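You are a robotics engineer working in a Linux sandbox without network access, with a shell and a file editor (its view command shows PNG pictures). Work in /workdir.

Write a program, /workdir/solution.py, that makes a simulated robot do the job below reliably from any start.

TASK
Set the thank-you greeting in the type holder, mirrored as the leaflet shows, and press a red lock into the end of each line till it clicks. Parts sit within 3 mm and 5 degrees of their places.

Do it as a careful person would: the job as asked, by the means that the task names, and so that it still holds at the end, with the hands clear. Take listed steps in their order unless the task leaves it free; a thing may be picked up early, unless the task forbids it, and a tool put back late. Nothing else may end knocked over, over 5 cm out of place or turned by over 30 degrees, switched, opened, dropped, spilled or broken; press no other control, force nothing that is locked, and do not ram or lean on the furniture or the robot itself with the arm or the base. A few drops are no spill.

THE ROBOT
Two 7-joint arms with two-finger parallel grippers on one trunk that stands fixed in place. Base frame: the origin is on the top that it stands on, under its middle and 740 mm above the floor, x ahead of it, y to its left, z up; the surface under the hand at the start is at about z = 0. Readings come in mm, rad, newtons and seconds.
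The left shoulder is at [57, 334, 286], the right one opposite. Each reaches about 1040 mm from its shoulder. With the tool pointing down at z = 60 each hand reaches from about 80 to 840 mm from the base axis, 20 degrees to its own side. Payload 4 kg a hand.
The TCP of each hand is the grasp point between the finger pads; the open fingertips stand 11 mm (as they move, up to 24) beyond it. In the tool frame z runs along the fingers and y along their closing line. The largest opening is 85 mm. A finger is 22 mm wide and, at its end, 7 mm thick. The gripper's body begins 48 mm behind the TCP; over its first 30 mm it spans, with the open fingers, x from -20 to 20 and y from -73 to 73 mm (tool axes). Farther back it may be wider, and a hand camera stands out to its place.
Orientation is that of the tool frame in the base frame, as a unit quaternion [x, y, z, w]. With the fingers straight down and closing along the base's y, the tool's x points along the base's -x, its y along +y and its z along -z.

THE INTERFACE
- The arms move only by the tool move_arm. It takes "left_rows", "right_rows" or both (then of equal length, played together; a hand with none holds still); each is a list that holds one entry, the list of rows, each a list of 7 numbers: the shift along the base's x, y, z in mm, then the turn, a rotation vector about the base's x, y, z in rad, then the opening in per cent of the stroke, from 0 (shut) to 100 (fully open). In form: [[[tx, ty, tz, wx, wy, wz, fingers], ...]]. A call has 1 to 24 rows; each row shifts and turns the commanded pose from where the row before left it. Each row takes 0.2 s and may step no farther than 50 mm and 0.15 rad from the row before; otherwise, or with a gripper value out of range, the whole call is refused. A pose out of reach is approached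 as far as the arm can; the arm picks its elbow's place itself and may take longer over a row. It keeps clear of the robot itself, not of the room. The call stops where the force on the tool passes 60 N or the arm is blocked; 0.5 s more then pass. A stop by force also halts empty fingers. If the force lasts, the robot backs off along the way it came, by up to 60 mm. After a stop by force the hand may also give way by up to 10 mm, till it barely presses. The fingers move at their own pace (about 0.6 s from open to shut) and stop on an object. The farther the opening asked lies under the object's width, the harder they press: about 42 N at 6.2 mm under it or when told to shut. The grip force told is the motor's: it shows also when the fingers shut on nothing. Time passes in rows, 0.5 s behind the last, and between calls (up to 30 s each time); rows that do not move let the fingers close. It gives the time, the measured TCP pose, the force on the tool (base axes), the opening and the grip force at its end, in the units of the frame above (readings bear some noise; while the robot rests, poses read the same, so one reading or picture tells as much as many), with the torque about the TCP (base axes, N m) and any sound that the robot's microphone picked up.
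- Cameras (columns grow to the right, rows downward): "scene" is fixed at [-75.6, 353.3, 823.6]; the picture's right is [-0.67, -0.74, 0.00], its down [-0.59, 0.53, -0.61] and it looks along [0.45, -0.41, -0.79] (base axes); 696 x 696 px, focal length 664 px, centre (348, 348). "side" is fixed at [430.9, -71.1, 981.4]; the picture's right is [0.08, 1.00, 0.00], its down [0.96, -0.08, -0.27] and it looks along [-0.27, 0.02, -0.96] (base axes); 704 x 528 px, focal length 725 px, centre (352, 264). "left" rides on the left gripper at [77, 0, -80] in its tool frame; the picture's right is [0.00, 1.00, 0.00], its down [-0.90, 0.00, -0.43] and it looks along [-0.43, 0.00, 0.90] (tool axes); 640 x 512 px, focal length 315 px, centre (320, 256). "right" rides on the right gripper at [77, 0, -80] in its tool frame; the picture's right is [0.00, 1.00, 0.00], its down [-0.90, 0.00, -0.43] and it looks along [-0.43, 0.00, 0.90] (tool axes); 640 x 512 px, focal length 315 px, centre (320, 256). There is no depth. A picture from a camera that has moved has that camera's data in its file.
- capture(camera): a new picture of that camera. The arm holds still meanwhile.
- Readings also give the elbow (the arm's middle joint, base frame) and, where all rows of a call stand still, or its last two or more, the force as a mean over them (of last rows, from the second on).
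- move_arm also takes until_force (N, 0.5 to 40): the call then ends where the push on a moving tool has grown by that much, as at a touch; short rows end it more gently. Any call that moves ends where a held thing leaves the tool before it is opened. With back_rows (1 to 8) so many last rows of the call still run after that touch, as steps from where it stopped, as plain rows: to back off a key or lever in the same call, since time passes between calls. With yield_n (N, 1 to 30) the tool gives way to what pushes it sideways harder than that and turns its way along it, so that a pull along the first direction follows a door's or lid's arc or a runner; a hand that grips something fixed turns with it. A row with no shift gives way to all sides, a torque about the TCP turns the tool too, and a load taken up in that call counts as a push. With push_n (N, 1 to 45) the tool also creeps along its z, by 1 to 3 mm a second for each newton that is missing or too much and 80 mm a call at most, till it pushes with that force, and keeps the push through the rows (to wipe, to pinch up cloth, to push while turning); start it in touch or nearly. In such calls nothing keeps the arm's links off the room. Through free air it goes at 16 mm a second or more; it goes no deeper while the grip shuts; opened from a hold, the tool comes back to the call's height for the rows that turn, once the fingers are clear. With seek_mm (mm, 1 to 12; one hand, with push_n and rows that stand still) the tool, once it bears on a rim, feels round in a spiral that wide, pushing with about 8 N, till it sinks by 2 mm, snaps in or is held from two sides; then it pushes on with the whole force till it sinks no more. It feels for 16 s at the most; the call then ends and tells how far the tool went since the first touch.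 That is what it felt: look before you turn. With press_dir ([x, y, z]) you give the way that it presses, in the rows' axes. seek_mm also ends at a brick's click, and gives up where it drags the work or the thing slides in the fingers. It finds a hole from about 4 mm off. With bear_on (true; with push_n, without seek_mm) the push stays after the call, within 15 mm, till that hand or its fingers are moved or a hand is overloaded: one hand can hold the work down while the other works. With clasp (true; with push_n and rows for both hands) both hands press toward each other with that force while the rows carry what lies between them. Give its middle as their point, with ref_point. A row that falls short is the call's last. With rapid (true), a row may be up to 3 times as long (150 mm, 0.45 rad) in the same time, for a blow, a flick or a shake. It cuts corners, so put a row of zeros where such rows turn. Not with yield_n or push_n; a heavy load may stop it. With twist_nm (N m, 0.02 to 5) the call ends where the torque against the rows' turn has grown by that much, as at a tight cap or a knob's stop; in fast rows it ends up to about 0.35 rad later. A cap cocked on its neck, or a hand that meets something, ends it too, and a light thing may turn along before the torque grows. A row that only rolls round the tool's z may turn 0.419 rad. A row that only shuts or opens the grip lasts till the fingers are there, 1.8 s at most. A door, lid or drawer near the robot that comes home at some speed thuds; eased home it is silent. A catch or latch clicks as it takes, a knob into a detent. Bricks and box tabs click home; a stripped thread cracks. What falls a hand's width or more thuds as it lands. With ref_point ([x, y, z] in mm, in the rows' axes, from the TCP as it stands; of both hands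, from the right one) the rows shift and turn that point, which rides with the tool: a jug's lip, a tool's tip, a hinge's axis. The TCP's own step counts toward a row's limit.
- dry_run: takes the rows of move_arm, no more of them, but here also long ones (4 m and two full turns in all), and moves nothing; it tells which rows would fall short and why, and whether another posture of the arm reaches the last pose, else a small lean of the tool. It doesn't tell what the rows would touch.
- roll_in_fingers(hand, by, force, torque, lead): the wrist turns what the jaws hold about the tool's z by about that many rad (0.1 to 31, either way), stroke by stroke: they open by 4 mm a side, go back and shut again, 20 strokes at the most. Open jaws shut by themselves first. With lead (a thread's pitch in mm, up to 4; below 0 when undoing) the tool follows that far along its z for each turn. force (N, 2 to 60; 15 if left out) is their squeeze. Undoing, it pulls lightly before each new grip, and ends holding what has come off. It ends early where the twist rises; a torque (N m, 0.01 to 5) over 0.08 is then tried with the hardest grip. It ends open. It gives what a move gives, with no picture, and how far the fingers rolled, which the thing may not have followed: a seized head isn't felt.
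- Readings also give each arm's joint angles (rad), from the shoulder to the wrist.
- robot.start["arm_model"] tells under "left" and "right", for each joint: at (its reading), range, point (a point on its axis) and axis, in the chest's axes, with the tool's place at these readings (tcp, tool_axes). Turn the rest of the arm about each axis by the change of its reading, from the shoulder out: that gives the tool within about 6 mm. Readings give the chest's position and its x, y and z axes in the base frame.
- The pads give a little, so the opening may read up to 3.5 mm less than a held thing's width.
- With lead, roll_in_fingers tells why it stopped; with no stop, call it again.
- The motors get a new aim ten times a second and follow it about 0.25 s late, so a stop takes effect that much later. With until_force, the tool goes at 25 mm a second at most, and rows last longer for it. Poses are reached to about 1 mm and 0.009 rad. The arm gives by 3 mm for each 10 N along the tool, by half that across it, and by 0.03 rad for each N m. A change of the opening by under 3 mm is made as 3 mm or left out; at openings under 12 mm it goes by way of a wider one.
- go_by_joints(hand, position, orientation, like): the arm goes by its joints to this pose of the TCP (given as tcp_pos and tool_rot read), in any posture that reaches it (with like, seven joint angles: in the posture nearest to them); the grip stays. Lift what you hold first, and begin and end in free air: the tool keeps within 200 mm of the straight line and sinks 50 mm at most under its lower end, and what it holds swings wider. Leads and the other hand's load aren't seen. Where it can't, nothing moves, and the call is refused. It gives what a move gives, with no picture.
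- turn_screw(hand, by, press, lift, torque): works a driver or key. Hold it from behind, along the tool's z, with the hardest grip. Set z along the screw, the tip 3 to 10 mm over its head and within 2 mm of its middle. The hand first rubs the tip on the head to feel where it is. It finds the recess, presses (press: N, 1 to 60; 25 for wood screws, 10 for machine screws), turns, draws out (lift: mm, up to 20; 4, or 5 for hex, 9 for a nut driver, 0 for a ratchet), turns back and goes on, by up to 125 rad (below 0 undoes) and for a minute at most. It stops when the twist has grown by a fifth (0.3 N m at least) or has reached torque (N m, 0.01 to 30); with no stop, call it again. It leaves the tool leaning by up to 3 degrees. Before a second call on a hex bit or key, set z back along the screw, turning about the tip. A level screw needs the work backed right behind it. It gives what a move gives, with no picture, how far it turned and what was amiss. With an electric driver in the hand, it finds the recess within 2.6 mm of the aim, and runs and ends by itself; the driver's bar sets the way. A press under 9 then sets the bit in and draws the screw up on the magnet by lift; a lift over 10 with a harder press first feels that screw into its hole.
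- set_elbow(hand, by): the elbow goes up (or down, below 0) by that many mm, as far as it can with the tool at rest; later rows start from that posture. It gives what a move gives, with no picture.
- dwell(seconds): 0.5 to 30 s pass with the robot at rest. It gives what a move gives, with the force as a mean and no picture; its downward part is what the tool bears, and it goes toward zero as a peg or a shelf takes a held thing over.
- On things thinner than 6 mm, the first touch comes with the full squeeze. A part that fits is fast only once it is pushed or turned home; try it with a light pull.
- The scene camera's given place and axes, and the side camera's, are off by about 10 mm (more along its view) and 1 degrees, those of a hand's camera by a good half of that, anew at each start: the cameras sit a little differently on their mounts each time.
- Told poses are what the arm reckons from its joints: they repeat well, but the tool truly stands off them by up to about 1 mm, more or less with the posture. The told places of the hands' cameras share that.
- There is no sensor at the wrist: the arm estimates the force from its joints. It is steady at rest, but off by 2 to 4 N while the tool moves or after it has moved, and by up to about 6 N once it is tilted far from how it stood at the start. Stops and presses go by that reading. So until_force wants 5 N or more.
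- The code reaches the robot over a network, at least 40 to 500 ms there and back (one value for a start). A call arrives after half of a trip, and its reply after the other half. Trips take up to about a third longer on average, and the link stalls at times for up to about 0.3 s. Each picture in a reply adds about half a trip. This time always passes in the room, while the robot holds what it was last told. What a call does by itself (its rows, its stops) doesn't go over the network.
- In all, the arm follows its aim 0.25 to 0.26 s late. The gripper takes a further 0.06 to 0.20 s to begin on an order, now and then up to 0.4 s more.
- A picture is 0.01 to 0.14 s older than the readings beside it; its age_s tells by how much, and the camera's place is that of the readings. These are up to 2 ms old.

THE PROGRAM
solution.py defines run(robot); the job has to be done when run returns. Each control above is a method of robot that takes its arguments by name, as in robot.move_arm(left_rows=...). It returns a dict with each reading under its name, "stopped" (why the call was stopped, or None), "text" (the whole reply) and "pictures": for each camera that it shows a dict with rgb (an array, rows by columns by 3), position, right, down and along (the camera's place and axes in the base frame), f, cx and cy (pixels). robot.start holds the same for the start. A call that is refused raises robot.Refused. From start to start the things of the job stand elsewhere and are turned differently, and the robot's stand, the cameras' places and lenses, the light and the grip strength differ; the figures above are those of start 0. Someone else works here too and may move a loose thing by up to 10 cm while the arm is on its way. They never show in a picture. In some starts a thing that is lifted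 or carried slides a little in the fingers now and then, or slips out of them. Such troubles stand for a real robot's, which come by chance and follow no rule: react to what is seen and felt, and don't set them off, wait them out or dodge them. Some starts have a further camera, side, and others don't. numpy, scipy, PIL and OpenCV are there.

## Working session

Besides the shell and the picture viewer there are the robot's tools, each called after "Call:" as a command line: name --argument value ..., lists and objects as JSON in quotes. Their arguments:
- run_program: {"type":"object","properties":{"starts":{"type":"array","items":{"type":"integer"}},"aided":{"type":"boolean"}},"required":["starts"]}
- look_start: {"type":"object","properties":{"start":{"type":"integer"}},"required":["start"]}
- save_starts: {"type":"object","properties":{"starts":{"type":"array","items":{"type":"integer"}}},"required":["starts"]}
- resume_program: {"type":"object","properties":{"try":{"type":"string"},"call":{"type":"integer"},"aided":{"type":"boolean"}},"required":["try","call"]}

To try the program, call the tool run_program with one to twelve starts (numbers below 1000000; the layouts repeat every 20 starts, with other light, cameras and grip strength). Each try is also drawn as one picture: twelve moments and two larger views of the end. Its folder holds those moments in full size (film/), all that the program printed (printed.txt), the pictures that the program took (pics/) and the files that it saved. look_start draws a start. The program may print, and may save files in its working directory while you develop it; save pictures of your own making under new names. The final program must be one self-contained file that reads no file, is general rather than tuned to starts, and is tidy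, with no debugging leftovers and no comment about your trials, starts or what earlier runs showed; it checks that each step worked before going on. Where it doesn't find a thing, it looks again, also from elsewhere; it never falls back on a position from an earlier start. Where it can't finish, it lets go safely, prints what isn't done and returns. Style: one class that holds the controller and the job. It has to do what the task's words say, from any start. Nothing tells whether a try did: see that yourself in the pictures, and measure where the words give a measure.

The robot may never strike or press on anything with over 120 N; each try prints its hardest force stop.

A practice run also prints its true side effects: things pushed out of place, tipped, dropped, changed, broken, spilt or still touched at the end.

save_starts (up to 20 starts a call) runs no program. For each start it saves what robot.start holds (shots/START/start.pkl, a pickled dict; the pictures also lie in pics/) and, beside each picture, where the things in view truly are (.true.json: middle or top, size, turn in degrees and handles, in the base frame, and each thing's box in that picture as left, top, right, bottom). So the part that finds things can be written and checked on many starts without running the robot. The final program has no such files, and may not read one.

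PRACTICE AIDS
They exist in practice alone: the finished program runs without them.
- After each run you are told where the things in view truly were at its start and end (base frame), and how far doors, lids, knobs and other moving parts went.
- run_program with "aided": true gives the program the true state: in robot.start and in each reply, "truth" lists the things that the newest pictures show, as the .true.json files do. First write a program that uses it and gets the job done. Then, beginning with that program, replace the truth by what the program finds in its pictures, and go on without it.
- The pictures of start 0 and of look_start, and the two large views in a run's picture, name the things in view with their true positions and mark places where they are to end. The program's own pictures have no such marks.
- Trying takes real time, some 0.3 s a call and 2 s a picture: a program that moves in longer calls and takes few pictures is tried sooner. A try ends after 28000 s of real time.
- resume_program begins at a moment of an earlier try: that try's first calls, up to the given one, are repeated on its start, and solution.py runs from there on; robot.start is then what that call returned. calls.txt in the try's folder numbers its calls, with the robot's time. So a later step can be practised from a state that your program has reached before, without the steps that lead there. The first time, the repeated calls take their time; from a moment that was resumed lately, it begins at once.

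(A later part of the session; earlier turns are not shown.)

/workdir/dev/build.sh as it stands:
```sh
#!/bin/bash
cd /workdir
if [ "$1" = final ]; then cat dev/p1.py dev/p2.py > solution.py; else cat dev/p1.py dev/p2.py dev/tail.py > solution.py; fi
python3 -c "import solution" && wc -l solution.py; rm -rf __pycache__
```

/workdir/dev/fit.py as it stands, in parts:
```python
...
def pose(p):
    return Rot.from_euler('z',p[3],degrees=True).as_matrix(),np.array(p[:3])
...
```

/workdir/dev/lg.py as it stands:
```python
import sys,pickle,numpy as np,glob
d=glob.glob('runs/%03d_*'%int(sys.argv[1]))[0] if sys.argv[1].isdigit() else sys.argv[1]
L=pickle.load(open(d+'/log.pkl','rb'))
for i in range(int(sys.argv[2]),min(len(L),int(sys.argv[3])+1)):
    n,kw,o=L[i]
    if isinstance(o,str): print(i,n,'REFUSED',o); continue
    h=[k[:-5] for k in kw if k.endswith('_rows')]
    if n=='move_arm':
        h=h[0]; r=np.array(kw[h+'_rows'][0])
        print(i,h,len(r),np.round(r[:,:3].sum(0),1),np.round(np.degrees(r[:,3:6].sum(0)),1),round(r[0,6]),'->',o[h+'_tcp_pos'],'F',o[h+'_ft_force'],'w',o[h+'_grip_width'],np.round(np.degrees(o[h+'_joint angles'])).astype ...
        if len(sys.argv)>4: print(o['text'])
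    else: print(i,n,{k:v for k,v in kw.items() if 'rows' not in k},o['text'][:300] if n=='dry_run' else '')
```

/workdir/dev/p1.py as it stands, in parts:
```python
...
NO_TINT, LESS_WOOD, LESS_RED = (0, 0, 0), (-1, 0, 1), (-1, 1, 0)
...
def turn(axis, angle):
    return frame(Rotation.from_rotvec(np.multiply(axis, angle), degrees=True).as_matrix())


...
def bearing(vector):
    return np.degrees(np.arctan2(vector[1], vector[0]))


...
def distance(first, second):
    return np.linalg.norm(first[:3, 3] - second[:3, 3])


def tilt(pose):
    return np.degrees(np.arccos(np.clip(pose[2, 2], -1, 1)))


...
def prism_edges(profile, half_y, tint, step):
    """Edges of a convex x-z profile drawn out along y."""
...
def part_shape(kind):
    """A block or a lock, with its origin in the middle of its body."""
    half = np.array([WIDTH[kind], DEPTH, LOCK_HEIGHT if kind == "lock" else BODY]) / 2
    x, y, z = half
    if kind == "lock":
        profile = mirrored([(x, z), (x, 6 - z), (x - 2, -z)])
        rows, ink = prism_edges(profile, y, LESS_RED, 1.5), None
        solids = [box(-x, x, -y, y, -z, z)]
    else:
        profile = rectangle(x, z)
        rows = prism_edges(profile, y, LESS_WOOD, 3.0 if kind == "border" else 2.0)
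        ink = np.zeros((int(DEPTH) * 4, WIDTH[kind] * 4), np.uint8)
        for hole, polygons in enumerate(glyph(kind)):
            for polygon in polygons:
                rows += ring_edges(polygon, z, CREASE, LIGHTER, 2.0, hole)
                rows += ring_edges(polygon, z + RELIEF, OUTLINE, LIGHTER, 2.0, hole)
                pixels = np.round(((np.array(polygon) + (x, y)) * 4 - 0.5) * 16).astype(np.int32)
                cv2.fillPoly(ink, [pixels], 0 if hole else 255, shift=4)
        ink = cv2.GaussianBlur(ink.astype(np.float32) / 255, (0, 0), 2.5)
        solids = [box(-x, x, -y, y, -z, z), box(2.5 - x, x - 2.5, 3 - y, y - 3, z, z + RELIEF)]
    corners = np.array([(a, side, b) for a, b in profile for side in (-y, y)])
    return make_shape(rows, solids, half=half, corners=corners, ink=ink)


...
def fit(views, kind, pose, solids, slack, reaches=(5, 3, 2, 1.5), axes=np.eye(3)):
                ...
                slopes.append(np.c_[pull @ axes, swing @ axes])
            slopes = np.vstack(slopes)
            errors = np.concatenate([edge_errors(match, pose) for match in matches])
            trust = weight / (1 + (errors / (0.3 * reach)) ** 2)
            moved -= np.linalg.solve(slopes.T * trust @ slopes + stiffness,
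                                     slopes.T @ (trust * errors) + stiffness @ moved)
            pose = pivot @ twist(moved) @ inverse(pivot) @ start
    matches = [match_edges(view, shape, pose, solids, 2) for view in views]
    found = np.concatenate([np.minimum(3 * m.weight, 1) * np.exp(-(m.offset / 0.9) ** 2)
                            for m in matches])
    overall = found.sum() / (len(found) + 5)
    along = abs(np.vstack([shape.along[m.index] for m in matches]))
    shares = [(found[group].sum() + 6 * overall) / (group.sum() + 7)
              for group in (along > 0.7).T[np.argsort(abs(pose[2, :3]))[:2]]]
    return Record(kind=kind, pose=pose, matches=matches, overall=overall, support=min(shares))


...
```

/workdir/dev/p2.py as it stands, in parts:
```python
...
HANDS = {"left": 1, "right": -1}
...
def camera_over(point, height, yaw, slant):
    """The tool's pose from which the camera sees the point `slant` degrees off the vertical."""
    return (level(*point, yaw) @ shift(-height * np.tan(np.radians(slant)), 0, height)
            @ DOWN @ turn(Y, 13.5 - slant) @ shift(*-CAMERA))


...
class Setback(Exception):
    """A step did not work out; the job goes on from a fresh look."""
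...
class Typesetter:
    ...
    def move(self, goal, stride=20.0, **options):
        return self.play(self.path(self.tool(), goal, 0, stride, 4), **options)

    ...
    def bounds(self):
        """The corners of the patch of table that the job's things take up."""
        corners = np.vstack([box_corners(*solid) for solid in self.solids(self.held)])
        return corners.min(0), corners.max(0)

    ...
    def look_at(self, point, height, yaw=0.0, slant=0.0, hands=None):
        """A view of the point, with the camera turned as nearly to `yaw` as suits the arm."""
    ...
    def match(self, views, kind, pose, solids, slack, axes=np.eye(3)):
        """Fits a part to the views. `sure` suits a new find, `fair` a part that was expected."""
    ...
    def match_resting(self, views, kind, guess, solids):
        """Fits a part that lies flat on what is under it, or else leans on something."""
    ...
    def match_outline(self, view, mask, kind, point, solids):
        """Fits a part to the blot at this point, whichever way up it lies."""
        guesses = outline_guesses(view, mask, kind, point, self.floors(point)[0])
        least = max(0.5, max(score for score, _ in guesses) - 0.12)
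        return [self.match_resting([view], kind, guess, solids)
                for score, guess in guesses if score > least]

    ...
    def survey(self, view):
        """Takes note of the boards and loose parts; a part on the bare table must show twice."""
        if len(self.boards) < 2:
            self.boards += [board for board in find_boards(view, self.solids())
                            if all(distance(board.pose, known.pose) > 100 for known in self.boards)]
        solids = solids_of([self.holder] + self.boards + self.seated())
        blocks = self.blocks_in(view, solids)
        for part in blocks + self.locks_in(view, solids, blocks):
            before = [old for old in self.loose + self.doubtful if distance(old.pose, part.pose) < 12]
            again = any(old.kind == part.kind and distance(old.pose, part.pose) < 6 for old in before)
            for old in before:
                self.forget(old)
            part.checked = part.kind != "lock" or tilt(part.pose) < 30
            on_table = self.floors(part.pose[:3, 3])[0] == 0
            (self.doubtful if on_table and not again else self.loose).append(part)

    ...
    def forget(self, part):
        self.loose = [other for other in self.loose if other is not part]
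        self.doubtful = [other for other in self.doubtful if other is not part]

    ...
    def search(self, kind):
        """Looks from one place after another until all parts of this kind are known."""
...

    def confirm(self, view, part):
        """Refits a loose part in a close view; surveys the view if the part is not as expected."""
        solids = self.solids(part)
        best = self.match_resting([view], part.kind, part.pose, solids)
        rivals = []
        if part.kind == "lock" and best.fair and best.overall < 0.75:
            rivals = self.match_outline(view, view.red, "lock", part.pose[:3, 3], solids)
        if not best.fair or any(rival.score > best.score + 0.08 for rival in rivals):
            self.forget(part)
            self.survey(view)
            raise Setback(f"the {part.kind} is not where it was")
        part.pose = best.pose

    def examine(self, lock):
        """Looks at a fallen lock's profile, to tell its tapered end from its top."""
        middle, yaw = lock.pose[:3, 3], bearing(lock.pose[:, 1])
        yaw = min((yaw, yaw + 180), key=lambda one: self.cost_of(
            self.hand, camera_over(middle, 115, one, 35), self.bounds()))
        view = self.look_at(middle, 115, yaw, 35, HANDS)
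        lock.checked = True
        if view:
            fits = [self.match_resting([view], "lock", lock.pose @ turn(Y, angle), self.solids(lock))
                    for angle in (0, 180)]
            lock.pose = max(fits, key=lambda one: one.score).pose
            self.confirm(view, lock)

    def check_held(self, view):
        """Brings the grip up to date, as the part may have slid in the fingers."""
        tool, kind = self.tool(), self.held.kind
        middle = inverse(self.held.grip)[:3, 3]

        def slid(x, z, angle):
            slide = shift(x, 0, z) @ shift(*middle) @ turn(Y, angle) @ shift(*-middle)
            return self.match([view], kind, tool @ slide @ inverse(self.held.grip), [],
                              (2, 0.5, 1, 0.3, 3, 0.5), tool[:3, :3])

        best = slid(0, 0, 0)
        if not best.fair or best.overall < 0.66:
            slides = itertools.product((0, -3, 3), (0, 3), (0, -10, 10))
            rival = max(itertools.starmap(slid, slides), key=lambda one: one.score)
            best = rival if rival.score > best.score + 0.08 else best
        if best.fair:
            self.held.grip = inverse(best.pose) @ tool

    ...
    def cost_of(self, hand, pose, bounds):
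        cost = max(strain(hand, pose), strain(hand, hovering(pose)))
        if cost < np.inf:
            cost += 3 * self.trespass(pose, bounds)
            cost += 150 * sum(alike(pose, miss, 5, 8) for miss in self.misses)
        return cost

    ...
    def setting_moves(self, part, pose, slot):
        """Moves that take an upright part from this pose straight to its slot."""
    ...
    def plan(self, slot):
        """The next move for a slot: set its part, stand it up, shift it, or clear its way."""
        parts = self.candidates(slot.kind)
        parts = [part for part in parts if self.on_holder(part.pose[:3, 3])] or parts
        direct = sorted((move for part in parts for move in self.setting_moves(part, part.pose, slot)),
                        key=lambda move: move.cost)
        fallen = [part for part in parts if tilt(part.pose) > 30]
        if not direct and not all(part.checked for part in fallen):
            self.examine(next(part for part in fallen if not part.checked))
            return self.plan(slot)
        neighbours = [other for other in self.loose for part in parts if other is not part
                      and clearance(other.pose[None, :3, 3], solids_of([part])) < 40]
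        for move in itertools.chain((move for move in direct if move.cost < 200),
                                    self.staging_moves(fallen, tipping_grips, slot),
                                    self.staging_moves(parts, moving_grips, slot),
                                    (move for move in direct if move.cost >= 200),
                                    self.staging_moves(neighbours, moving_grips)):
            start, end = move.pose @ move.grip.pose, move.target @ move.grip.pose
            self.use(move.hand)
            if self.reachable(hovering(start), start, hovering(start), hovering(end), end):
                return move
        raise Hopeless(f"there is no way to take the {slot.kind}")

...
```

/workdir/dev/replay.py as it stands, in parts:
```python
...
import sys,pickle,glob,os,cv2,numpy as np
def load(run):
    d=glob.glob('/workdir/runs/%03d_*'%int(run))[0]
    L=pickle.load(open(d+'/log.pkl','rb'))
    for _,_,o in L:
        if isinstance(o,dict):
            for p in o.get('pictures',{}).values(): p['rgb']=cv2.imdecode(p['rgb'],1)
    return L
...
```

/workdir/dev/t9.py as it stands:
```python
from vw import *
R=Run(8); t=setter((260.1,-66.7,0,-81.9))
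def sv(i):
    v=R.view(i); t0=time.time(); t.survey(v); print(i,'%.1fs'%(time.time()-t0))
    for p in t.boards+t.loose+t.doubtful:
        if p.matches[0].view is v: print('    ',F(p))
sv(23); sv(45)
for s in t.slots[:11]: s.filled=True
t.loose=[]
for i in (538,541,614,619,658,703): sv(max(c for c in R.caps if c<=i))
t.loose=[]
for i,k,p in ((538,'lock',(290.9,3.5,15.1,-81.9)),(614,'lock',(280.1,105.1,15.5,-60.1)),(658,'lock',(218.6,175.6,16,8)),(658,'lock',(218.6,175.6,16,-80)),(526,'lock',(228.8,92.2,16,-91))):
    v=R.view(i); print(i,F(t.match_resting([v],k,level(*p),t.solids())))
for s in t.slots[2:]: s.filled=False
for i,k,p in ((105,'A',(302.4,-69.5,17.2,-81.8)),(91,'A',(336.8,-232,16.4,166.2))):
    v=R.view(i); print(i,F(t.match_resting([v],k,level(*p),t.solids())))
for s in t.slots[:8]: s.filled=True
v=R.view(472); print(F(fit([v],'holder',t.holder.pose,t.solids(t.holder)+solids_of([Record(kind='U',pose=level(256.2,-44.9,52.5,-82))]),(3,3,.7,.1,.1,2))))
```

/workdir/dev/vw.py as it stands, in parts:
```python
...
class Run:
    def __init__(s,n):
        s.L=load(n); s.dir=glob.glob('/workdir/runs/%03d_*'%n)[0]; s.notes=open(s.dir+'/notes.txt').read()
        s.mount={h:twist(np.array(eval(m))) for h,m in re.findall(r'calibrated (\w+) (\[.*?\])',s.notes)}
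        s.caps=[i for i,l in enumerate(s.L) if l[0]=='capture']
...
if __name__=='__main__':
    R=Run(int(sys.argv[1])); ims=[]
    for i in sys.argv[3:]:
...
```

View /workdir/pics/x.png

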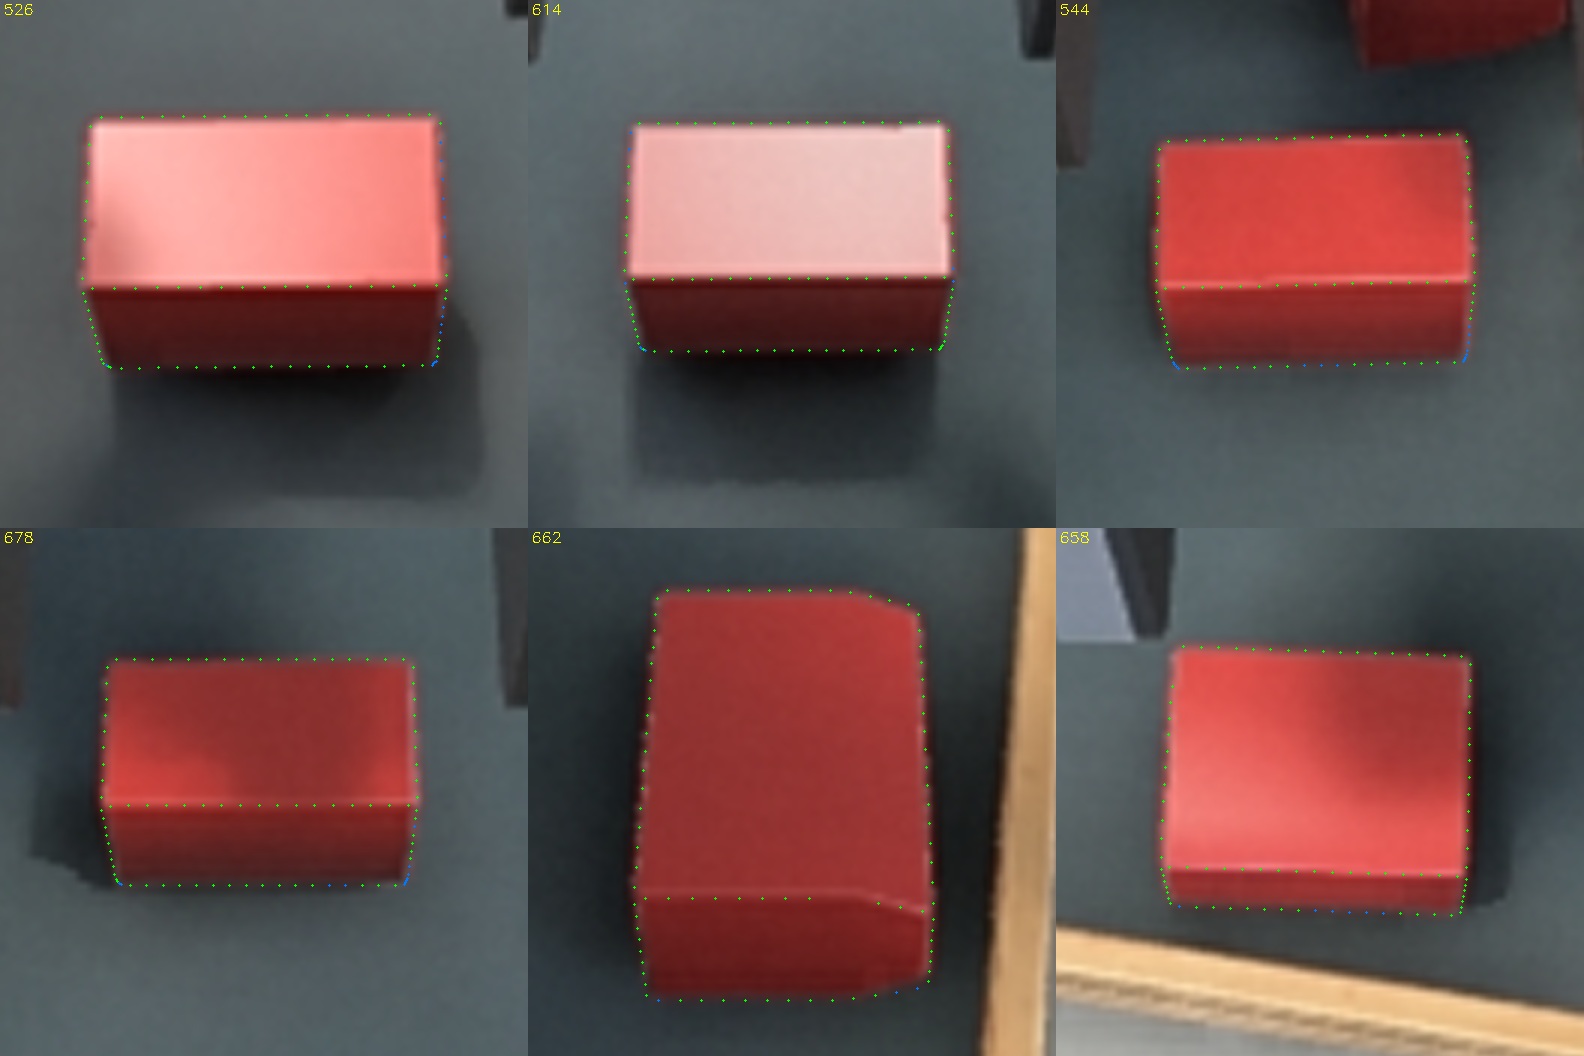

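```bash
cd /workdir && python3 - <<'E'
s=open('dev/p1.py').read()
s=s.replace('''    found = np.concatenate([np.minimum(3 * m.weight, 1) * np.exp(-(m.offset / 0.9) ** 2)
                            for m in matches])
''','''    within = np.hypot(0.75, 0.35 * views[0].focal / distance(views[0].camera, pose))
    found = np.concatenate([np.minimum(3 * m.weight, 1) * np.exp(-(m.offset / within) ** 2)
                            for m in matches])
''')
s=s.replace('''        rows, ink = prism_edges(profile, y, LESS_RED, 1.5), None
''','''        rows, ink = prism_edges(np.multiply(profile, 0.99), y - 0.12, LESS_RED, 1.5), None
''')
open('dev/p1.py','w').write(s)
s=open('dev/p2.py').read()
def between(a,b): return s[s.index(a):s.index(b)]
s=s.replace(between("    def confirm(self","    def check_held("),'''    def confirm(self, view, part):
        """Refits a loose part in a close view; surveys the view if the part is not there."""
        found = self.match_resting([view], part.kind, part.pose, self.solids(part))
        if not found.fair:
            self.forget(part)
            self.survey(view)
            raise Setback(f"the {part.kind} is not where it was")
        part.pose = found.pose

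    def examine(self, lock):
        """Looks at a lock's profile, to tell its tapered end from its top."""
        middle, yaw, solids = lock.pose[:3, 3], bearing(lock.pose[:, 1]), self.solids(lock)
        yaw = min((yaw, yaw + 180), key=lambda one: self.cost_of(
            self.hand, camera_over(middle, 115, one, 35), self.bounds()))
        view = self.look_at(middle, 115, yaw, 35, HANDS)
        lock.checked = True
        if view:
            fits = [self.match_resting([view], "lock", lock.pose @ turn(Y, angle), solids)
                    for angle in (0, 180)]
            fits += [one for one in self.match_outline(view, view.red, "lock", middle, solids)
                     if distance(one.pose, lock.pose) < 10]
            lock.pose = max(fits, key=lambda one: one.score).pose
            self.confirm(view, lock)

''')
s=s.replace('''            part.checked = part.kind != "lock" or tilt(part.pose) < 30
''','''            part.checked = part.kind != "lock"
''')
s=s.replace('''        direct = sorted((move for part in parts for move in self.setting_moves(part, part.pose, slot)),
                        key=lambda move: move.cost)
        fallen = [part for part in parts if tilt(part.pose) > 30]
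        if not direct and not all(part.checked for part in fallen):
            self.examine(next(part for part in fallen if not part.checked))
            return self.plan(slot)
''','''        for part in parts:
            if not part.checked:
                self.examine(part)
        direct = sorted((move for part in parts for move in self.setting_moves(part, part.pose, slot)),
                        key=lambda move: move.cost)
        fallen = [part for part in parts if tilt(part.pose) > 30]
''')
s=s.replace('''            before = [old for old in self.loose + self.doubtful if distance(old.pose, part.pose) < 12]
            again = any(old.kind == part.kind and distance(old.pose, part.pose) < 6 for old in before)
            for old in before:
''','''            before = [old for old in self.loose + self.doubtful if distance(old.pose, part.pose) < 12]
            again = [old for old in before if old.kind == part.kind and distance(old.pose, part.pose) < 6]
            if part.kind == "lock" and any(old.checked for old in again):
                continue
            for old in before:
''')
open('dev/p2.py','w').write(s)
E
python3 dev/t9.py; dev/build.sh
```

```text
23 1.8s
     board(281.5 153.4 0.0 y89.3 t0.0) s0.65 o0.68 l0.00
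     U(281.6 153.3 16.3 y-90.1 t0.0) s0.93 o0.89 l0.97
     N(270.7 78.3 16.3 y86.7 t0.0) s0.90 o0.89 l0.95
     T(282.5 215.5 16.3 y-89.9 t0.1) s0.82 o0.87 l0.95
     O(333.7 152.7 16.3 y88.7 t0.0) s0.93 o0.86 l0.96
     heart(332.9 90.7 16.3 y-90.2 t0.0) s0.90 o0.85 l0.96
     K(345.2 193.7 16.3 y-96.1 t0.0) s0.79 o0.83 l0.96
     lock(215.4 175.1 13.0 y7.4 t90.0) s0.51 o0.69 l1.00
     lock(228.6 92.2 16.0 y89.6 t0.0) s0.76 o0.82 l1.00
     lock(230.1 216.2 16.0 y88.3 t0.0) s0.71 o0.78 l1.00
45 2.0s
     board(285.7 -279.9 0.0 y90.1 t0.0) s0.74 o0.74 l0.00
     border(233.8 -280.3 16.3 y-89.9 t0.1) s0.92 o0.91 l0.93
     A(336.8 -232.0 16.3 y166.3 t0.0) s0.90 o0.90 l0.93
     Y(284.0 -328.1 16.3 y-43.6 t0.0) s0.92 o0.85 l0.94
     H(286.0 -280.0 16.3 y90.6 t0.0) s0.75 o0.79 l0.96
     heart(282.0 -218.0 16.3 y164.8 t0.0) s0.68 o0.74 l0.97
538 1.6s
     lock(290.7 3.8 15.9 y98.4 t0.0) s0.77 o0.79 l0.94
538 1.5s
     lock(290.7 3.8 15.9 y98.4 t0.0) s0.77 o0.79 l0.94
614 0.8s
     lock(280.0 105.9 15.9 y120.3 t0.1) s0.84 o0.82 l1.00
     lock(225.0 169.5 17.0 y8.1 t3.5) s0.67 o0.65 l0.93
619 1.0s
     lock(279.3 105.5 15.9 y-59.9 t0.1) s0.82 o0.80 l1.00
     lock(292.6 3.8 16.1 y98.3 t0.0) s0.82 o0.82 l1.00
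658 0.2s
     lock(218.5 175.5 13.0 y-172.4 t90.0) s0.85 o0.86 l1.00
703 3.0s
     lock(291.9 3.1 16.0 y99.2 t0.0) s0.75 o0.69 l0.96
     lock(251.4 -2.8 15.9 y98.4 t0.0) s0.66 o0.66 l0.95
     lock(210.5 -6.9 16.0 y97.5 t180.0) s0.51 o0.49 l0.97
538 lock(290.8 3.8 15.9 y-81.8 t0.0) s0.78 o0.78 l0.93
614 lock(280.0 105.9 15.9 y-59.7 t0.1) s0.84 o0.82 l1.00
658 lock(218.1 175.6 16.0 y9.1 t0.1) s0.57 o0.64 l1.00
658 lock(218.3 174.7 16.0 y-83.4 t0.0) s0.13 o0.32 l0.86
526 lock(229.4 92.2 15.9 y-91.0 t0.0) s0.88 o0.82 l1.00
105 A(301.9 -68.7 16.3 y-81.3 t0.0) s0.85 o0.84 l0.92
91 A(335.8 -232.0 16.4 y166.3 t0.0) s0.80 o0.83 l0.87
holder(259.7 -66.8 0.1 y-82.0 t0.0) s0.62 o0.81 l0.00
1604 solution.py
```

Call:
run_program --starts '[1,2,3,4]'

```text
start 1: the program ran to its end; ended at 552 s after 468 calls; force stops 0; side effects: none; picture: runs/009_start1/film.png
truly, at the start (base frame, mm): type holder middle [236.0, -1.0, 7.0], turned -178.0 degrees; letter t block middle [235.0, 272.0, 18.0], turned -90.0 degrees; letter h block middle [238.0, -204.0, 18.0], turned -92.0 degrees; letter a block middle [276.0, -287.0, 18.0], turned -82.0 degrees; letter n block middle [239.0, 181.0, 18.0], turned -103.0 degrees; letter k block middle [287.0, 272.0, 18.0], turned -90.0 degrees; heart type block middle [287.0, 148.0, 18.0], turned -90.0 degrees; letter y block middle [242.0, -118.0, 18.0], turned -6.0 degrees; letter o block middle [291.0, 222.0, 18.0], turned 23.0 degrees; letter u block middle [188.0, 188.0, 18.0], turned -113.0 degrees; heart type block middle [290.0, -205.0, 18.0], turned -92.0 degrees; wavy border stamp middle [186.0, -202.0, 18.0], turned -92.0 degrees; line lock middle [291.0, 329.0, 7.0], turned -89.0 degrees; line lock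 middle [191.0, 238.0, 13.0], turned 144.0 degrees; line lock middle [141.0, 95.0, 7.0], turned 47.0 degrees; type holder leaflet middle [465.0, -27.0, 133.0], turned -93.0 degrees
truly, at the end (base frame, mm): type holder middle [236.0, -1.0, 7.0], turned -178.0 degrees; letter t block middle [176.0, -45.0, 18.0], turned -178.0 degrees; letter h block middle [201.0, -44.0, 18.0], turned -178.0 degrees; letter a block middle [229.0, -43.0, 18.0], turned -178.0 degrees; letter n block middle [256.0, -42.0, 18.0], turned -178.0 degrees; letter k block middle [281.0, -41.0, 18.0], turned -178.0 degrees; heart type block middle [175.0, -3.0, 18.0], turned -178.0 degrees; letter y block middle [201.0, -3.0, 18.0], turned -178.0 degrees; letter o block middle [228.0, -1.0, 18.0], turned 2.0 degrees; letter u block middle [255.0, 0.0, 18.0], turned -178.0 degrees; heart type block middle [281.0, 0.0, 18.0], turned -178.0 degrees; wavy border stamp middle [227.0, 39.0, 18.0], turned -178.0 degrees; line lock middle [260.0, -160.0, 16.0], turned 150.0 degrees; line lock middle [302.0, -40.0, 16.0], turned 2.0 degrees; line lock middle [141.0, 95.0, 7.0], turned 47.0 degrees
[341] Trying again: something is in the way under the lock.
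[369] Trying again: the hand did not get where it was sent.
[392] Trying again: the hand did not get where it was sent.
[407] Trying again: the hand did not get where it was sent.
[422] Trying again: the hand did not get where it was sent.
[437] Trying again: the hand did not get where it was sent.
[452] Trying again: the hand did not get where it was sent.
[467] Trying again: the hand did not get where it was sent.
[467] Giving up: advance failed 8 times.
[468] Not done: lock, lock.
cpu 35 s, sim 552 s, calls 469

start 2: the program ran to its end; ended at 321 s after 215 calls; force stops 0; side effects: none; picture: runs/009_start2/film.png
truly, at the start (base frame, mm): type holder middle [222.0, -42.0, 7.0], turned 2.0 degrees; letter t block middle [287.0, 212.0, 18.0], turned -102.0 degrees; letter h block middle [279.0, -207.0, 18.0], turned -7.0 degrees; letter a block middle [335.0, -330.0, 18.0], turned 81.0 degrees; letter n block middle [242.0, 117.0, 18.0], turned 115.0 degrees; letter k block middle [224.0, 163.0, 18.0], turned 80.0 degrees; heart type block middle [294.0, 81.0, 18.0], turned 25.0 degrees; letter y block middle [283.0, -275.0, 18.0], turned 116.0 degrees; letter o block middle [337.0, 160.0, 18.0], turned -90.0 degrees; letter u block middle [339.0, 98.0, 18.0], turned -94.0 degrees; heart type block middle [337.0, -280.0, 18.0], turned -90.0 degrees; wavy border stamp middle [232.0, -247.0, 18.0], turned 95.0 degrees; line lock middle [250.0, 244.0, 13.0], turned -85.0 degrees; line lock middle [225.0, 203.0, 13.0], turned 79.0 degrees; line lock middle [164.0, 80.0, 7.0], turned 26.0 degrees; type holder leaflet middle [529.0, 18.0, 133.0], turned -101.0 degrees
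truly, at the end (base frame, mm): type holder middle [222.0, -42.0, 7.0], turned 2.0 degrees; letter t block middle [282.0, 1.0, 18.0], turned 2.0 degrees; letter h block middle [257.0, 0.0, 18.0], turned 2.0 degrees; letter a block middle [229.0, -1.0, 18.0], turned 2.0 degrees; letter n block middle [232.0, 112.0, 18.0], turned -172.0 degrees; letter k block middle [224.0, 163.0, 18.0], turned 80.0 degrees; heart type block middle [294.0, 81.0, 18.0], turned 25.0 degrees; letter y block middle [283.0, -275.0, 18.0], turned 116.0 degrees; letter o block middle [337.0, 160.0, 18.0], turned -90.0 degrees; letter u block middle [339.0, 98.0, 18.0], turned -94.0 degrees; heart type block middle [337.0, -280.0, 18.0], turned -90.0 degrees; wavy border stamp middle [232.0, -247.0, 18.0], turned 95.0 degrees; line lock middle [250.0, 244.0, 13.0], turned -85.0 degrees; line lock middle [225.0, 203.0, 13.0], turned 85.0 degrees; line lock middle [164.0, 80.0, 7.0], turned 26.0 degrees
[126] Trying again: the N slipped out of the fingers.
[215] Giving up: no N is to be seen.
[215] Not done: N, K, heart, Y, O, U, heart, border, lock, lock, lock.
cpu 53 s, sim 320 s, calls 216

start 3: the program ran to its end; ended at 698 s after 419 calls; force stops 0; side effects: none; picture: runs/009_start3/film.png
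truly, at the start (base frame, mm): type holder middle [154.0, -115.0, 7.0], turned 172.0 degrees; letter t block middle [235.0, 172.0, 18.0], turned -90.0 degrees; letter h block middle [237.0, -262.0, 18.0], turned 62.0 degrees; letter a block middle [286.0, -323.0, 18.0], turned 23.0 degrees; letter n block middle [235.0, 48.0, 18.0], turned -90.0 degrees; letter k block middle [281.0, 189.0, 18.0], turned 12.0 degrees; heart type block middle [297.0, 34.0, 18.0], turned 43.0 degrees; letter y block middle [293.0, -262.0, 18.0], turned 86.0 degrees; letter o block middle [302.0, 125.0, 18.0], turned 92.0 degrees; letter u block middle [250.0, 130.0, 18.0], turned 163.0 degrees; heart type block middle [230.0, -393.0, 18.0], turned 174.0 degrees; wavy border stamp middle [178.0, -320.0, 18.0], turned -96.0 degrees; line lock middle [191.0, 184.0, 13.0], turned -16.0 degrees; line lock middle [183.0, 110.0, 16.0], turned -90.0 degrees; line lock middle [183.0, 48.0, 16.0], turned -90.0 degrees; type holder leaflet middle [470.0, -102.0, 133.0], turned -89.0 degrees
truly, at the end (base frame, mm): type holder middle [154.0, -115.0, 7.0], turned 172.0 degrees; letter t block middle [89.0, -148.0, 18.0], turned 172.0 degrees; letter h block middle [113.0, -151.0, 18.0], turned -8.0 degrees; letter a block middle [141.0, -155.0, 18.0], turned 172.0 degrees; letter n block middle [168.0, -158.0, 18.0], turned 172.0 degrees; letter k block middle [193.0, -162.0, 18.0], turned 173.0 degrees; heart type block middle [221.0, -22.0, 12.0], turned -13.0 degrees; letter y block middle [119.0, -111.0, 18.0], turned 172.0 degrees; letter o block middle [147.0, -113.0, 18.0], turned -8.0 degrees; letter u block middle [173.0, -117.0, 18.0], turned 173.0 degrees; heart type block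 middle [94.0, -107.0, 18.0], turned 172.0 degrees; wavy border stamp middle [178.0, -320.0, 18.0], turned -96.0 degrees; line lock middle [191.0, 184.0, 13.0], turned -17.0 degrees; line lock middle [183.0, 110.0, 16.0], turned -90.0 degrees; line lock middle [183.0, 48.0, 16.0], turned -90.0 degrees
[163] Trying again: the heart slipped out of the fingers.
[418] Giving up: no heart is to be seen.
[419] Not done: heart, border, lock, lock, lock.
cpu 73 s, sim 698 s, calls 420

start 4: the program ran to its end; ended at 1163 s after 1066 calls; force stops 0; side effects: none; picture: runs/009_start4/film.png
truly, at the start (base frame, mm): type holder middle [174.0, -86.0, 7.0], turned 9.0 degrees; letter t block middle [244.0, 244.0, 18.0], turned 171.0 degrees; letter h block middle [231.0, -263.0, 18.0], turned -177.0 degrees; letter a block middle [236.0, -325.0, 18.0], turned -30.0 degrees; letter n block middle [228.0, 77.0, 18.0], turned -87.0 degrees; letter k block middle [287.0, 222.0, 18.0], turned -90.0 degrees; heart type block middle [287.0, 98.0, 18.0], turned -90.0 degrees; letter y block middle [287.0, -218.0, 18.0], turned -90.0 degrees; letter o block middle [287.0, 160.0, 18.0], turned -90.0 degrees; letter u block middle [235.0, 160.0, 18.0], turned -90.0 degrees; heart type block middle [290.0, -264.0, 18.0], turned 77.0 degrees; wavy border stamp middle [183.0, -280.0, 18.0], turned -90.0 degrees; line lock middle [182.0, 201.0, 13.0], turned -52.0 degrees; line lock middle [183.0, 160.0, 16.0], turned -90.0 degrees; line lock middle [183.0, 98.0, 16.0], turned -90.0 degrees; type holder leaflet middle [480.0, 41.0, 133.0], turned -85.0 degrees
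truly, at the end (base frame, mm): type holder middle [174.0, -86.0, 7.0], turned 9.0 degrees; letter t block middle [227.0, -37.0, 18.0], turned 9.0 degrees; letter h block middle [203.0, -40.0, 18.0], turned -171.0 degrees; letter a block middle [175.0, -44.0, 18.0], turned 9.0 degrees; letter n block middle [149.0, -48.0, 18.0], turned -171.0 degrees; letter k block middle [124.0, -52.0, 18.0], turned 9.0 degrees; heart type block middle [129.0, -93.0, 18.0], turned 9.0 degrees; letter y block middle [208.0, -81.0, 18.0], turned 9.0 degrees; letter o block middle [181.0, -85.0, 18.0], turned -171.0 degrees; letter u block middle [154.0, -89.0, 18.0], turned 9.0 degrees; heart type block middle [233.0, -77.0, 18.0], turned 9.0 degrees; wavy border stamp middle [188.0, -125.0, 18.0], turned 9.0 degrees; line lock middle [201.0, 204.0, 13.0], turned -91.0 degrees; line lock middle [109.0, -96.0, 16.0], turned -171.0 degrees; line lock middle [103.0, -56.0, 16.0], turned -171.0 degrees
[1066] Not done: lock.
cpu 26 s, sim 1163 s, calls 1067
```

```bash
cd /workdir && sed -i "s#glob.glob('/workdir/runs/%03d_\*'%int(run))\[0\]#rundir(run)#" dev/replay.py && python3 - <<'E'
s=open('/workdir/dev/replay.py').read()
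s=s.replace("def load(run):","def rundir(run):\n    a=str(run).split('.')\n    return glob.glob('/workdir/runs/%03d_start%s'%(int(a[0]),a[1] if len(a)>1 else '*'))[0]\ndef load(run):")
open('/workdir/dev/replay.py','w').write(s)
s=open('/workdir/dev/vw.py').read()
s=s.replace("glob.glob('/workdir/runs/%03d_*'%n)[0]","rundir(n)").replace("Run(int(sys.argv[1]))","Run(sys.argv[1])")
open('/workdir/dev/vw.py','w').write(s)
s=open('/workdir/dev/lg.py').read()
s=s.replace("d=glob.glob('runs/%03d_*'%int(sys.argv[1]))[0] if sys.argv[1].isdigit() else sys.argv[1]","from replay import rundir\nd=rundir(sys.argv[1])")
open('/workdir/dev/lg.py','w').write(s)
E
cat > dev/nt.py <<'E'
"""nt.py RUN from to [regex to drop]"""
import sys,re
from replay import rundir
a,b=int(sys.argv[2]),int(sys.argv[3]); on=False
for l in open(rundir(sys.argv[1])+'/notes.txt'):
    m=re.match(r'\[(\d+) ',l)
    if m: on=a<=int(m[1])<=b
    if on and not(len(sys.argv)>4 and re.search(sys.argv[4],l)): print(re.sub(' +',' ',l.rstrip())[:230])
E
python3 dev/nt.py 9.1 255 392 'holder True|fingers'
```

```text
[257 332s] last border(225.9 39.4 16.3 y-178.4 t0.1) s0.83 o0.83 l0.79 border(222.4 39.3 22.6 y-178.6 t0.2) s0.20 o0.33 l0.56
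[257 332s] survey left
 lock(190.5 238.4 13.0 y145.4 t90.0) s0.77 o0.82 l1.00
 lock(140.3 94.7 7.0 y40.0 t90.0) s0.63 o0.68 l1.00
[258 332s] dry: left hand would fall short: row 2 (row 2: joint 1, 7 at its end (1 is at the shoulder); short by 30.0 mm and 0.105 rad; another posture of the arm reaches the last pose)
[262 342s] survey left
 lock(190.0 237.8 12.8 y-34.2 t95.7) s0.71 o0.80 l1.00
 lock(289.2 328.9 9.0 y-96.3 t93.4) s0.64 o0.80 l1.00
[262 342s] examine (140.3 94.7 7.0 y40.0 t90.0)
[266 350s] confirm lock (140.1 95.6 6.8 y41.1 t90.0)
[266 350s] -> lock(140.1 95.6 6.8 y41.0 t90.0) s0.82 o0.81 l1.00 H
[266 350s] examine (190.0 237.8 12.8 y-34.2 t95.7)
[271 360s] confirm lock (189.9 238.1 13.1 y144.8 t90.0)
[271 360s] -> lock(189.9 238.1 13.1 y144.8 t90.0) s0.89 o0.87 l1.00 H
[271 360s] examine (289.2 328.9 9.0 y-96.3 t93.4)
[274 364s] confirm lock (290.1 329.8 6.9 y-95.7 t90.0)
[274 364s] -> lock(290.1 329.8 6.9 y-95.7 t90.0) s0.86 o0.87 l1.00 H
[275 364s] dry: right hand would fall short: row 1, 2, 3, 4, 5 (row 1: joint 4 at its end (1 is at the shoulder); short by 3.0 mm and 0.105 rad; another posture of the arm reaches the last pose)
[276 364s] dry: right hand would fall short: row 1, 2, 3, 4, 5 (row 1: joint 4 at its end (1 is at the shoulder); short by 3.0 mm and 0.105 rad; another posture of the arm reaches the last pose)
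[277 364s] dry: right hand would fall short: row 1, 2, 3, 4, 5, 9 (row 1: joint 4 at its end (1 is at the shoulder); short by 3.0 mm and 0.105 rad; another posture of the arm reaches the last pose)
[278 364s] dry: right hand would fall short: row 3 (row 3: the arm would meet the robot's body; short by 36.0 mm and 0.0 rad; another posture of the arm reaches the last pose)
[279 364s] dry: right hand would fall short: row 3 (row 3: the arm would meet the robot's body; short by 36.0 mm and 0.0 rad; another posture of the arm reaches the last pose)
[280 364s] dry: right hand would fall short: row 3 (row 3: the arm would meet the robot's body; short by 36.0 mm and 0.0 rad; another posture of the arm reaches the last pose)
[284 374s] PLAN lock left lock (189.9 238.1 13.1 y144.8 t90.0) -> (280.0 -160.7 16.0 y120.0 t0.0) pitch -30 cost 129 roll 180 192
[286 378s] confirm lock (189.9 238.1 13.1 y144.8 t90.0)
[286 378s] -> lock(190.7 238.0 13.0 y144.3 t90.0) s0.78 o0.80 l1.00 H
[288 381s] lower -0.7 xy [-0. 0.6]
[292 387s] held 1 lock(280.0 -160.4 73.0 y120.0 t2.2) s0.57 o0.67 l1.00 change [-1.61, -0.01, -0.01, -0.03, 2.11, 0.09]
[294 390s] lower -0.2 xy [ 0.6 -0.3] touch
[297 392s] PLAN lock left lock (280.6 -160.9 15.7 y-59.8 t0.3) -> slot pitch 0 cost 19 roll 186 58
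[299 395s] confirm lock (280.6 -160.9 15.7 y-59.8 t0.3)
[299 395s] -> lock(280.4 -160.5 15.9 y-60.4 t0.0) s0.92 o0.89 l1.00 H
[301 398s] lower -0.1 xy [ 0.8 -0.4]
[305 403s] held 1 lock(300.9 -40.5 51.2 y-178.3 t1.7) s0.75 o0.84 l1.00 change [0.43, -0.15, 0.64, 0.02, -1.77, 0.12]
[307 406s] lower -0.4 xy [0.2 0. ]
[308 407s] lower 0.2 xy [ 0.5 -0.3] touch
[311 410s] confirm lock (301.8 -41.5 16.6 y-178.3 t0.1)
[311 410s] -> lock(301.7 -41.7 16.4 y-178.0 t0.0) s0.53 o0.70 l0.92 lock(298.2 -41.5 23.3 y-176.3 t0.0) s0.60 o0.64 l0.93 H [-65.62, 41.25, 16.11, 0.12, 0.0, 0.47]
[313 413s] lower 1.7 xy [ 0. -0.1] touch
[318 418s] heard snap [[0.5, 4.9, 26.0], [-1.7, 4.1, 2.0]]
[321 420s] dry: left hand would fall short: row 3 (row 3: the arm would meet the robot's body; short by 36.0 mm and 0.0 rad; another posture of the arm reaches the last pose)
[322 420s] dry: left hand would fall short: row 3 (row 3: the arm would meet the robot's body; short by 36.0 mm and 0.0 rad; another posture of the arm reaches the last pose)
[323 420s] dry: left hand would fall short: row 3 (row 3: the arm would meet the robot's body; short by 36.0 mm and 0.0 rad; another posture of the arm reaches the last pose)
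[327 428s] dry: right hand would fall short: row 8 (row 8: the arm would meet the robot's body; short by 36.0 mm and 0.0 rad; another posture of the arm reaches the last pose)
[328 428s] dry: right hand would fall short: row 8 (row 8: the arm would meet the robot's body; short by 36.0 mm and 0.0 rad; another posture of the arm reaches the last pose)
[329 428s] dry: right hand would fall short: row 8 (row 8: the arm would meet the robot's body; short by 36.0 mm and 0.0 rad; another posture of the arm reaches the last pose)
[330 428s] PLAN lock left lock (290.1 329.8 6.9 y-95.7 t90.0) -> (280.0 -160.7 16.0 y120.0 t0.0) pitch -30 cost 138 roll 231 192
[332 433s] confirm lock (290.1 329.8 6.9 y-95.7 t90.0)
[332 433s] -> lock(289.8 330.6 8.7 y-97.0 t88.6) s0.66 o0.66 l0.75 lock(289.8 330.7 8.7 y-97.0 t88.6) s0.66 o0.66 l0.75 H
[334 436s] lower 0.8 xy [0.1 0.1]
[339 445s] held 1 lock(277.7 -159.8 74.2 y120.0 t1.7) s0.72 o0.84 l1.00 change [0.81, -0.0, -1.16, -0.0, -1.81, -0.01]
[341 448s] lower 7.6 xy [0.1 0.4] touch
[341 448s] PRINT Trying again: something is in the way under the lock.
[345 450s] held 1 lock(259.8 -181.1 75.1 y120.1 t0.9) s0.79 o0.88 l1.00 change [0.67, -0.01, -0.53, -0.02, 1.0, 0.06]
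[347 454s] lower 1.1 xy [ 1. -0.3] touch
[353 460s] dry: left hand would fall short: row 4 (row 4: the arm would meet the robot's body; short by 12.0 mm and 0.332 rad; another posture of the arm reaches the last pose)
[356 466s] last border(225.2 39.4 16.2 y-178.6 t0.1) s0.89 o0.88 l0.93 A(227.2 -43.0 15.9 y-178.1 t0.0) s0.80 o0.81 l0.95
[356 466s] survey left
[356 466s] inspect ['T', 'H', 'A', 'N', 'K', 'heart', 'Y', 'O', 'U', 'heart', 'border', 'lock'] min 9
[357 466s] dry: left hand would fall short: row 1, 2, 3, 4, 5, 6, 7 (row 1: the arm would meet the robot's body; short by 102.0 mm and 0.401 rad; another posture of the arm reaches the last pose)
[358 466s] dry: left hand would fall short: row 1, 2, 3, 4, 5, 6, 7 (row 1: the arm would meet the robot's body; short by 107.0 mm and 0.401 rad; another posture of the arm reaches the last pose)
[359 466s] dry: left hand would fall short: row 1, 2, 3, 4, 5, 6, 7 (row 1: the arm would meet the robot's body; short by 103.0 mm and 0.384 rad; another posture of the arm reaches the last pose)
[360 469s] SHORT left hand out of reach, approached as far as the arm can: row 2 (row 2: the arm would meet the robot's body; short by 8.0 mm and 0.0 rad)
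[362 473s] PLAN lock right lock (261.2 -181.0 17.3 y120.2 t0.4) -> slot pitch 0 cost 57 roll 264 308
[364 478s] confirm lock (261.2 -181.0 17.3 y120.2 t0.4)
[364 478s] -> lock(262.8 -181.3 16.0 y120.1 t0.1) s0.87 o0.87 l1.00 H
[366 481s] lower -0.0 xy [-0.7 0.1]
[369 484s] SHORT right hand out of reach, approached as far as the arm can: row 5 (row 5: joint 1 at its end (1 is at the shoulder); short by 14.0 mm and 0.07 rad)
[369 484s] PRINT Trying again: the hand did not get where it was sent.
[373 487s] held 1 lock(260.8 -161.3 52.5 y150.4 t1.7) s0.81 o0.89 l1.00 change [0.64, 0.11, 0.26, 0.06, -1.82, 0.09]
[375 490s] lower -0.3 xy [0.9 0.4] touch
[378 492s] dry: right hand would fall short: row 1 (row 1: joint 1 at its end (1 is at the shoulder); short by 56.0 mm and 0.192 rad; another posture of the arm reaches the last pose)
[379 492s] dry: right hand would fall short: row 1 (row 1: joint 1 at its end (1 is at the shoulder); short by 25.0 mm and 0.052 rad; another posture of the arm reaches the last pose)
[380 492s] dry: right hand would fall short: row 2 (row 2: joint 1 at its end (1 is at the shoulder); short by 76.0 mm and 0.349 rad; another posture of the arm reaches the last pose)
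[383 494s] last K(281.4 -41.3 16.0 y-178.2 t0.1) s0.90 o0.89 l0.97 H(201.0 -43.7 16.0 y-177.8 t0.0) s0.92 o0.89 l0.97
[383 494s] survey right
[383 494s] inspect ['T', 'H', 'A', 'N', 'K', 'heart', 'Y', 'O', 'U', 'heart', 'border', 'lock'] min 9
[384 494s] dry: right hand would fall short: row 7, 8 (row 7: joint 1 at its end (1 is at the shoulder); short by 88.0 mm and 0.297 rad; another posture of the arm reaches the last pose)
[385 494s] dry: right hand would fall short: row 4, 5 (row 4: joint 1 at its end (1 is at the shoulder); short by 46.0 mm and 0.157 rad; another posture of the arm reaches the last pose)
[386 494s] dry: right hand would fall short: row 5, 6, 7 (row 5: joint 1 at its end (1 is at the shoulder); short by 38.0 mm and 0.576 rad; another posture of the arm reaches the last pose)
[387 494s] dry: right hand would fall short: row 1, 2, 3, 4, 5 (row 1: joint 1 at its end (1 is at the shoulder); short by 23.0 mm and 0.07 rad; another posture of the arm reaches the last pose)
[388 494s] dry: right hand would fall short: row 4, 5, 6, 7, 8 (row 4: joint 1, 4 at its end (1 is at the shoulder); short by 36.0 mm and 0.803 rad; another posture of the arm reaches the last pose)
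[389 494s] dry: right hand would fall short: row 9, 10, 11, 12, 13 (row 9: joint 1 at its end (1 is at the shoulder); short by 13.0 mm and 0.279 rad; another posture of the arm reaches the last pose)
[390 494s] dry: right hand would fall short: row 5, 6, 7 (row 5: joint 1 at its end (1 is at the shoulder); short by 4.0 mm and 0.052 rad; another posture of the arm reaches the last pose)
[392 500s] STOP stopped in row 11 (right hand): the arm was blocked (upper arm on something outside); the commanded pose is now the measured one
[392 500s] PRINT Trying again: the hand did not get where it was sent.
```

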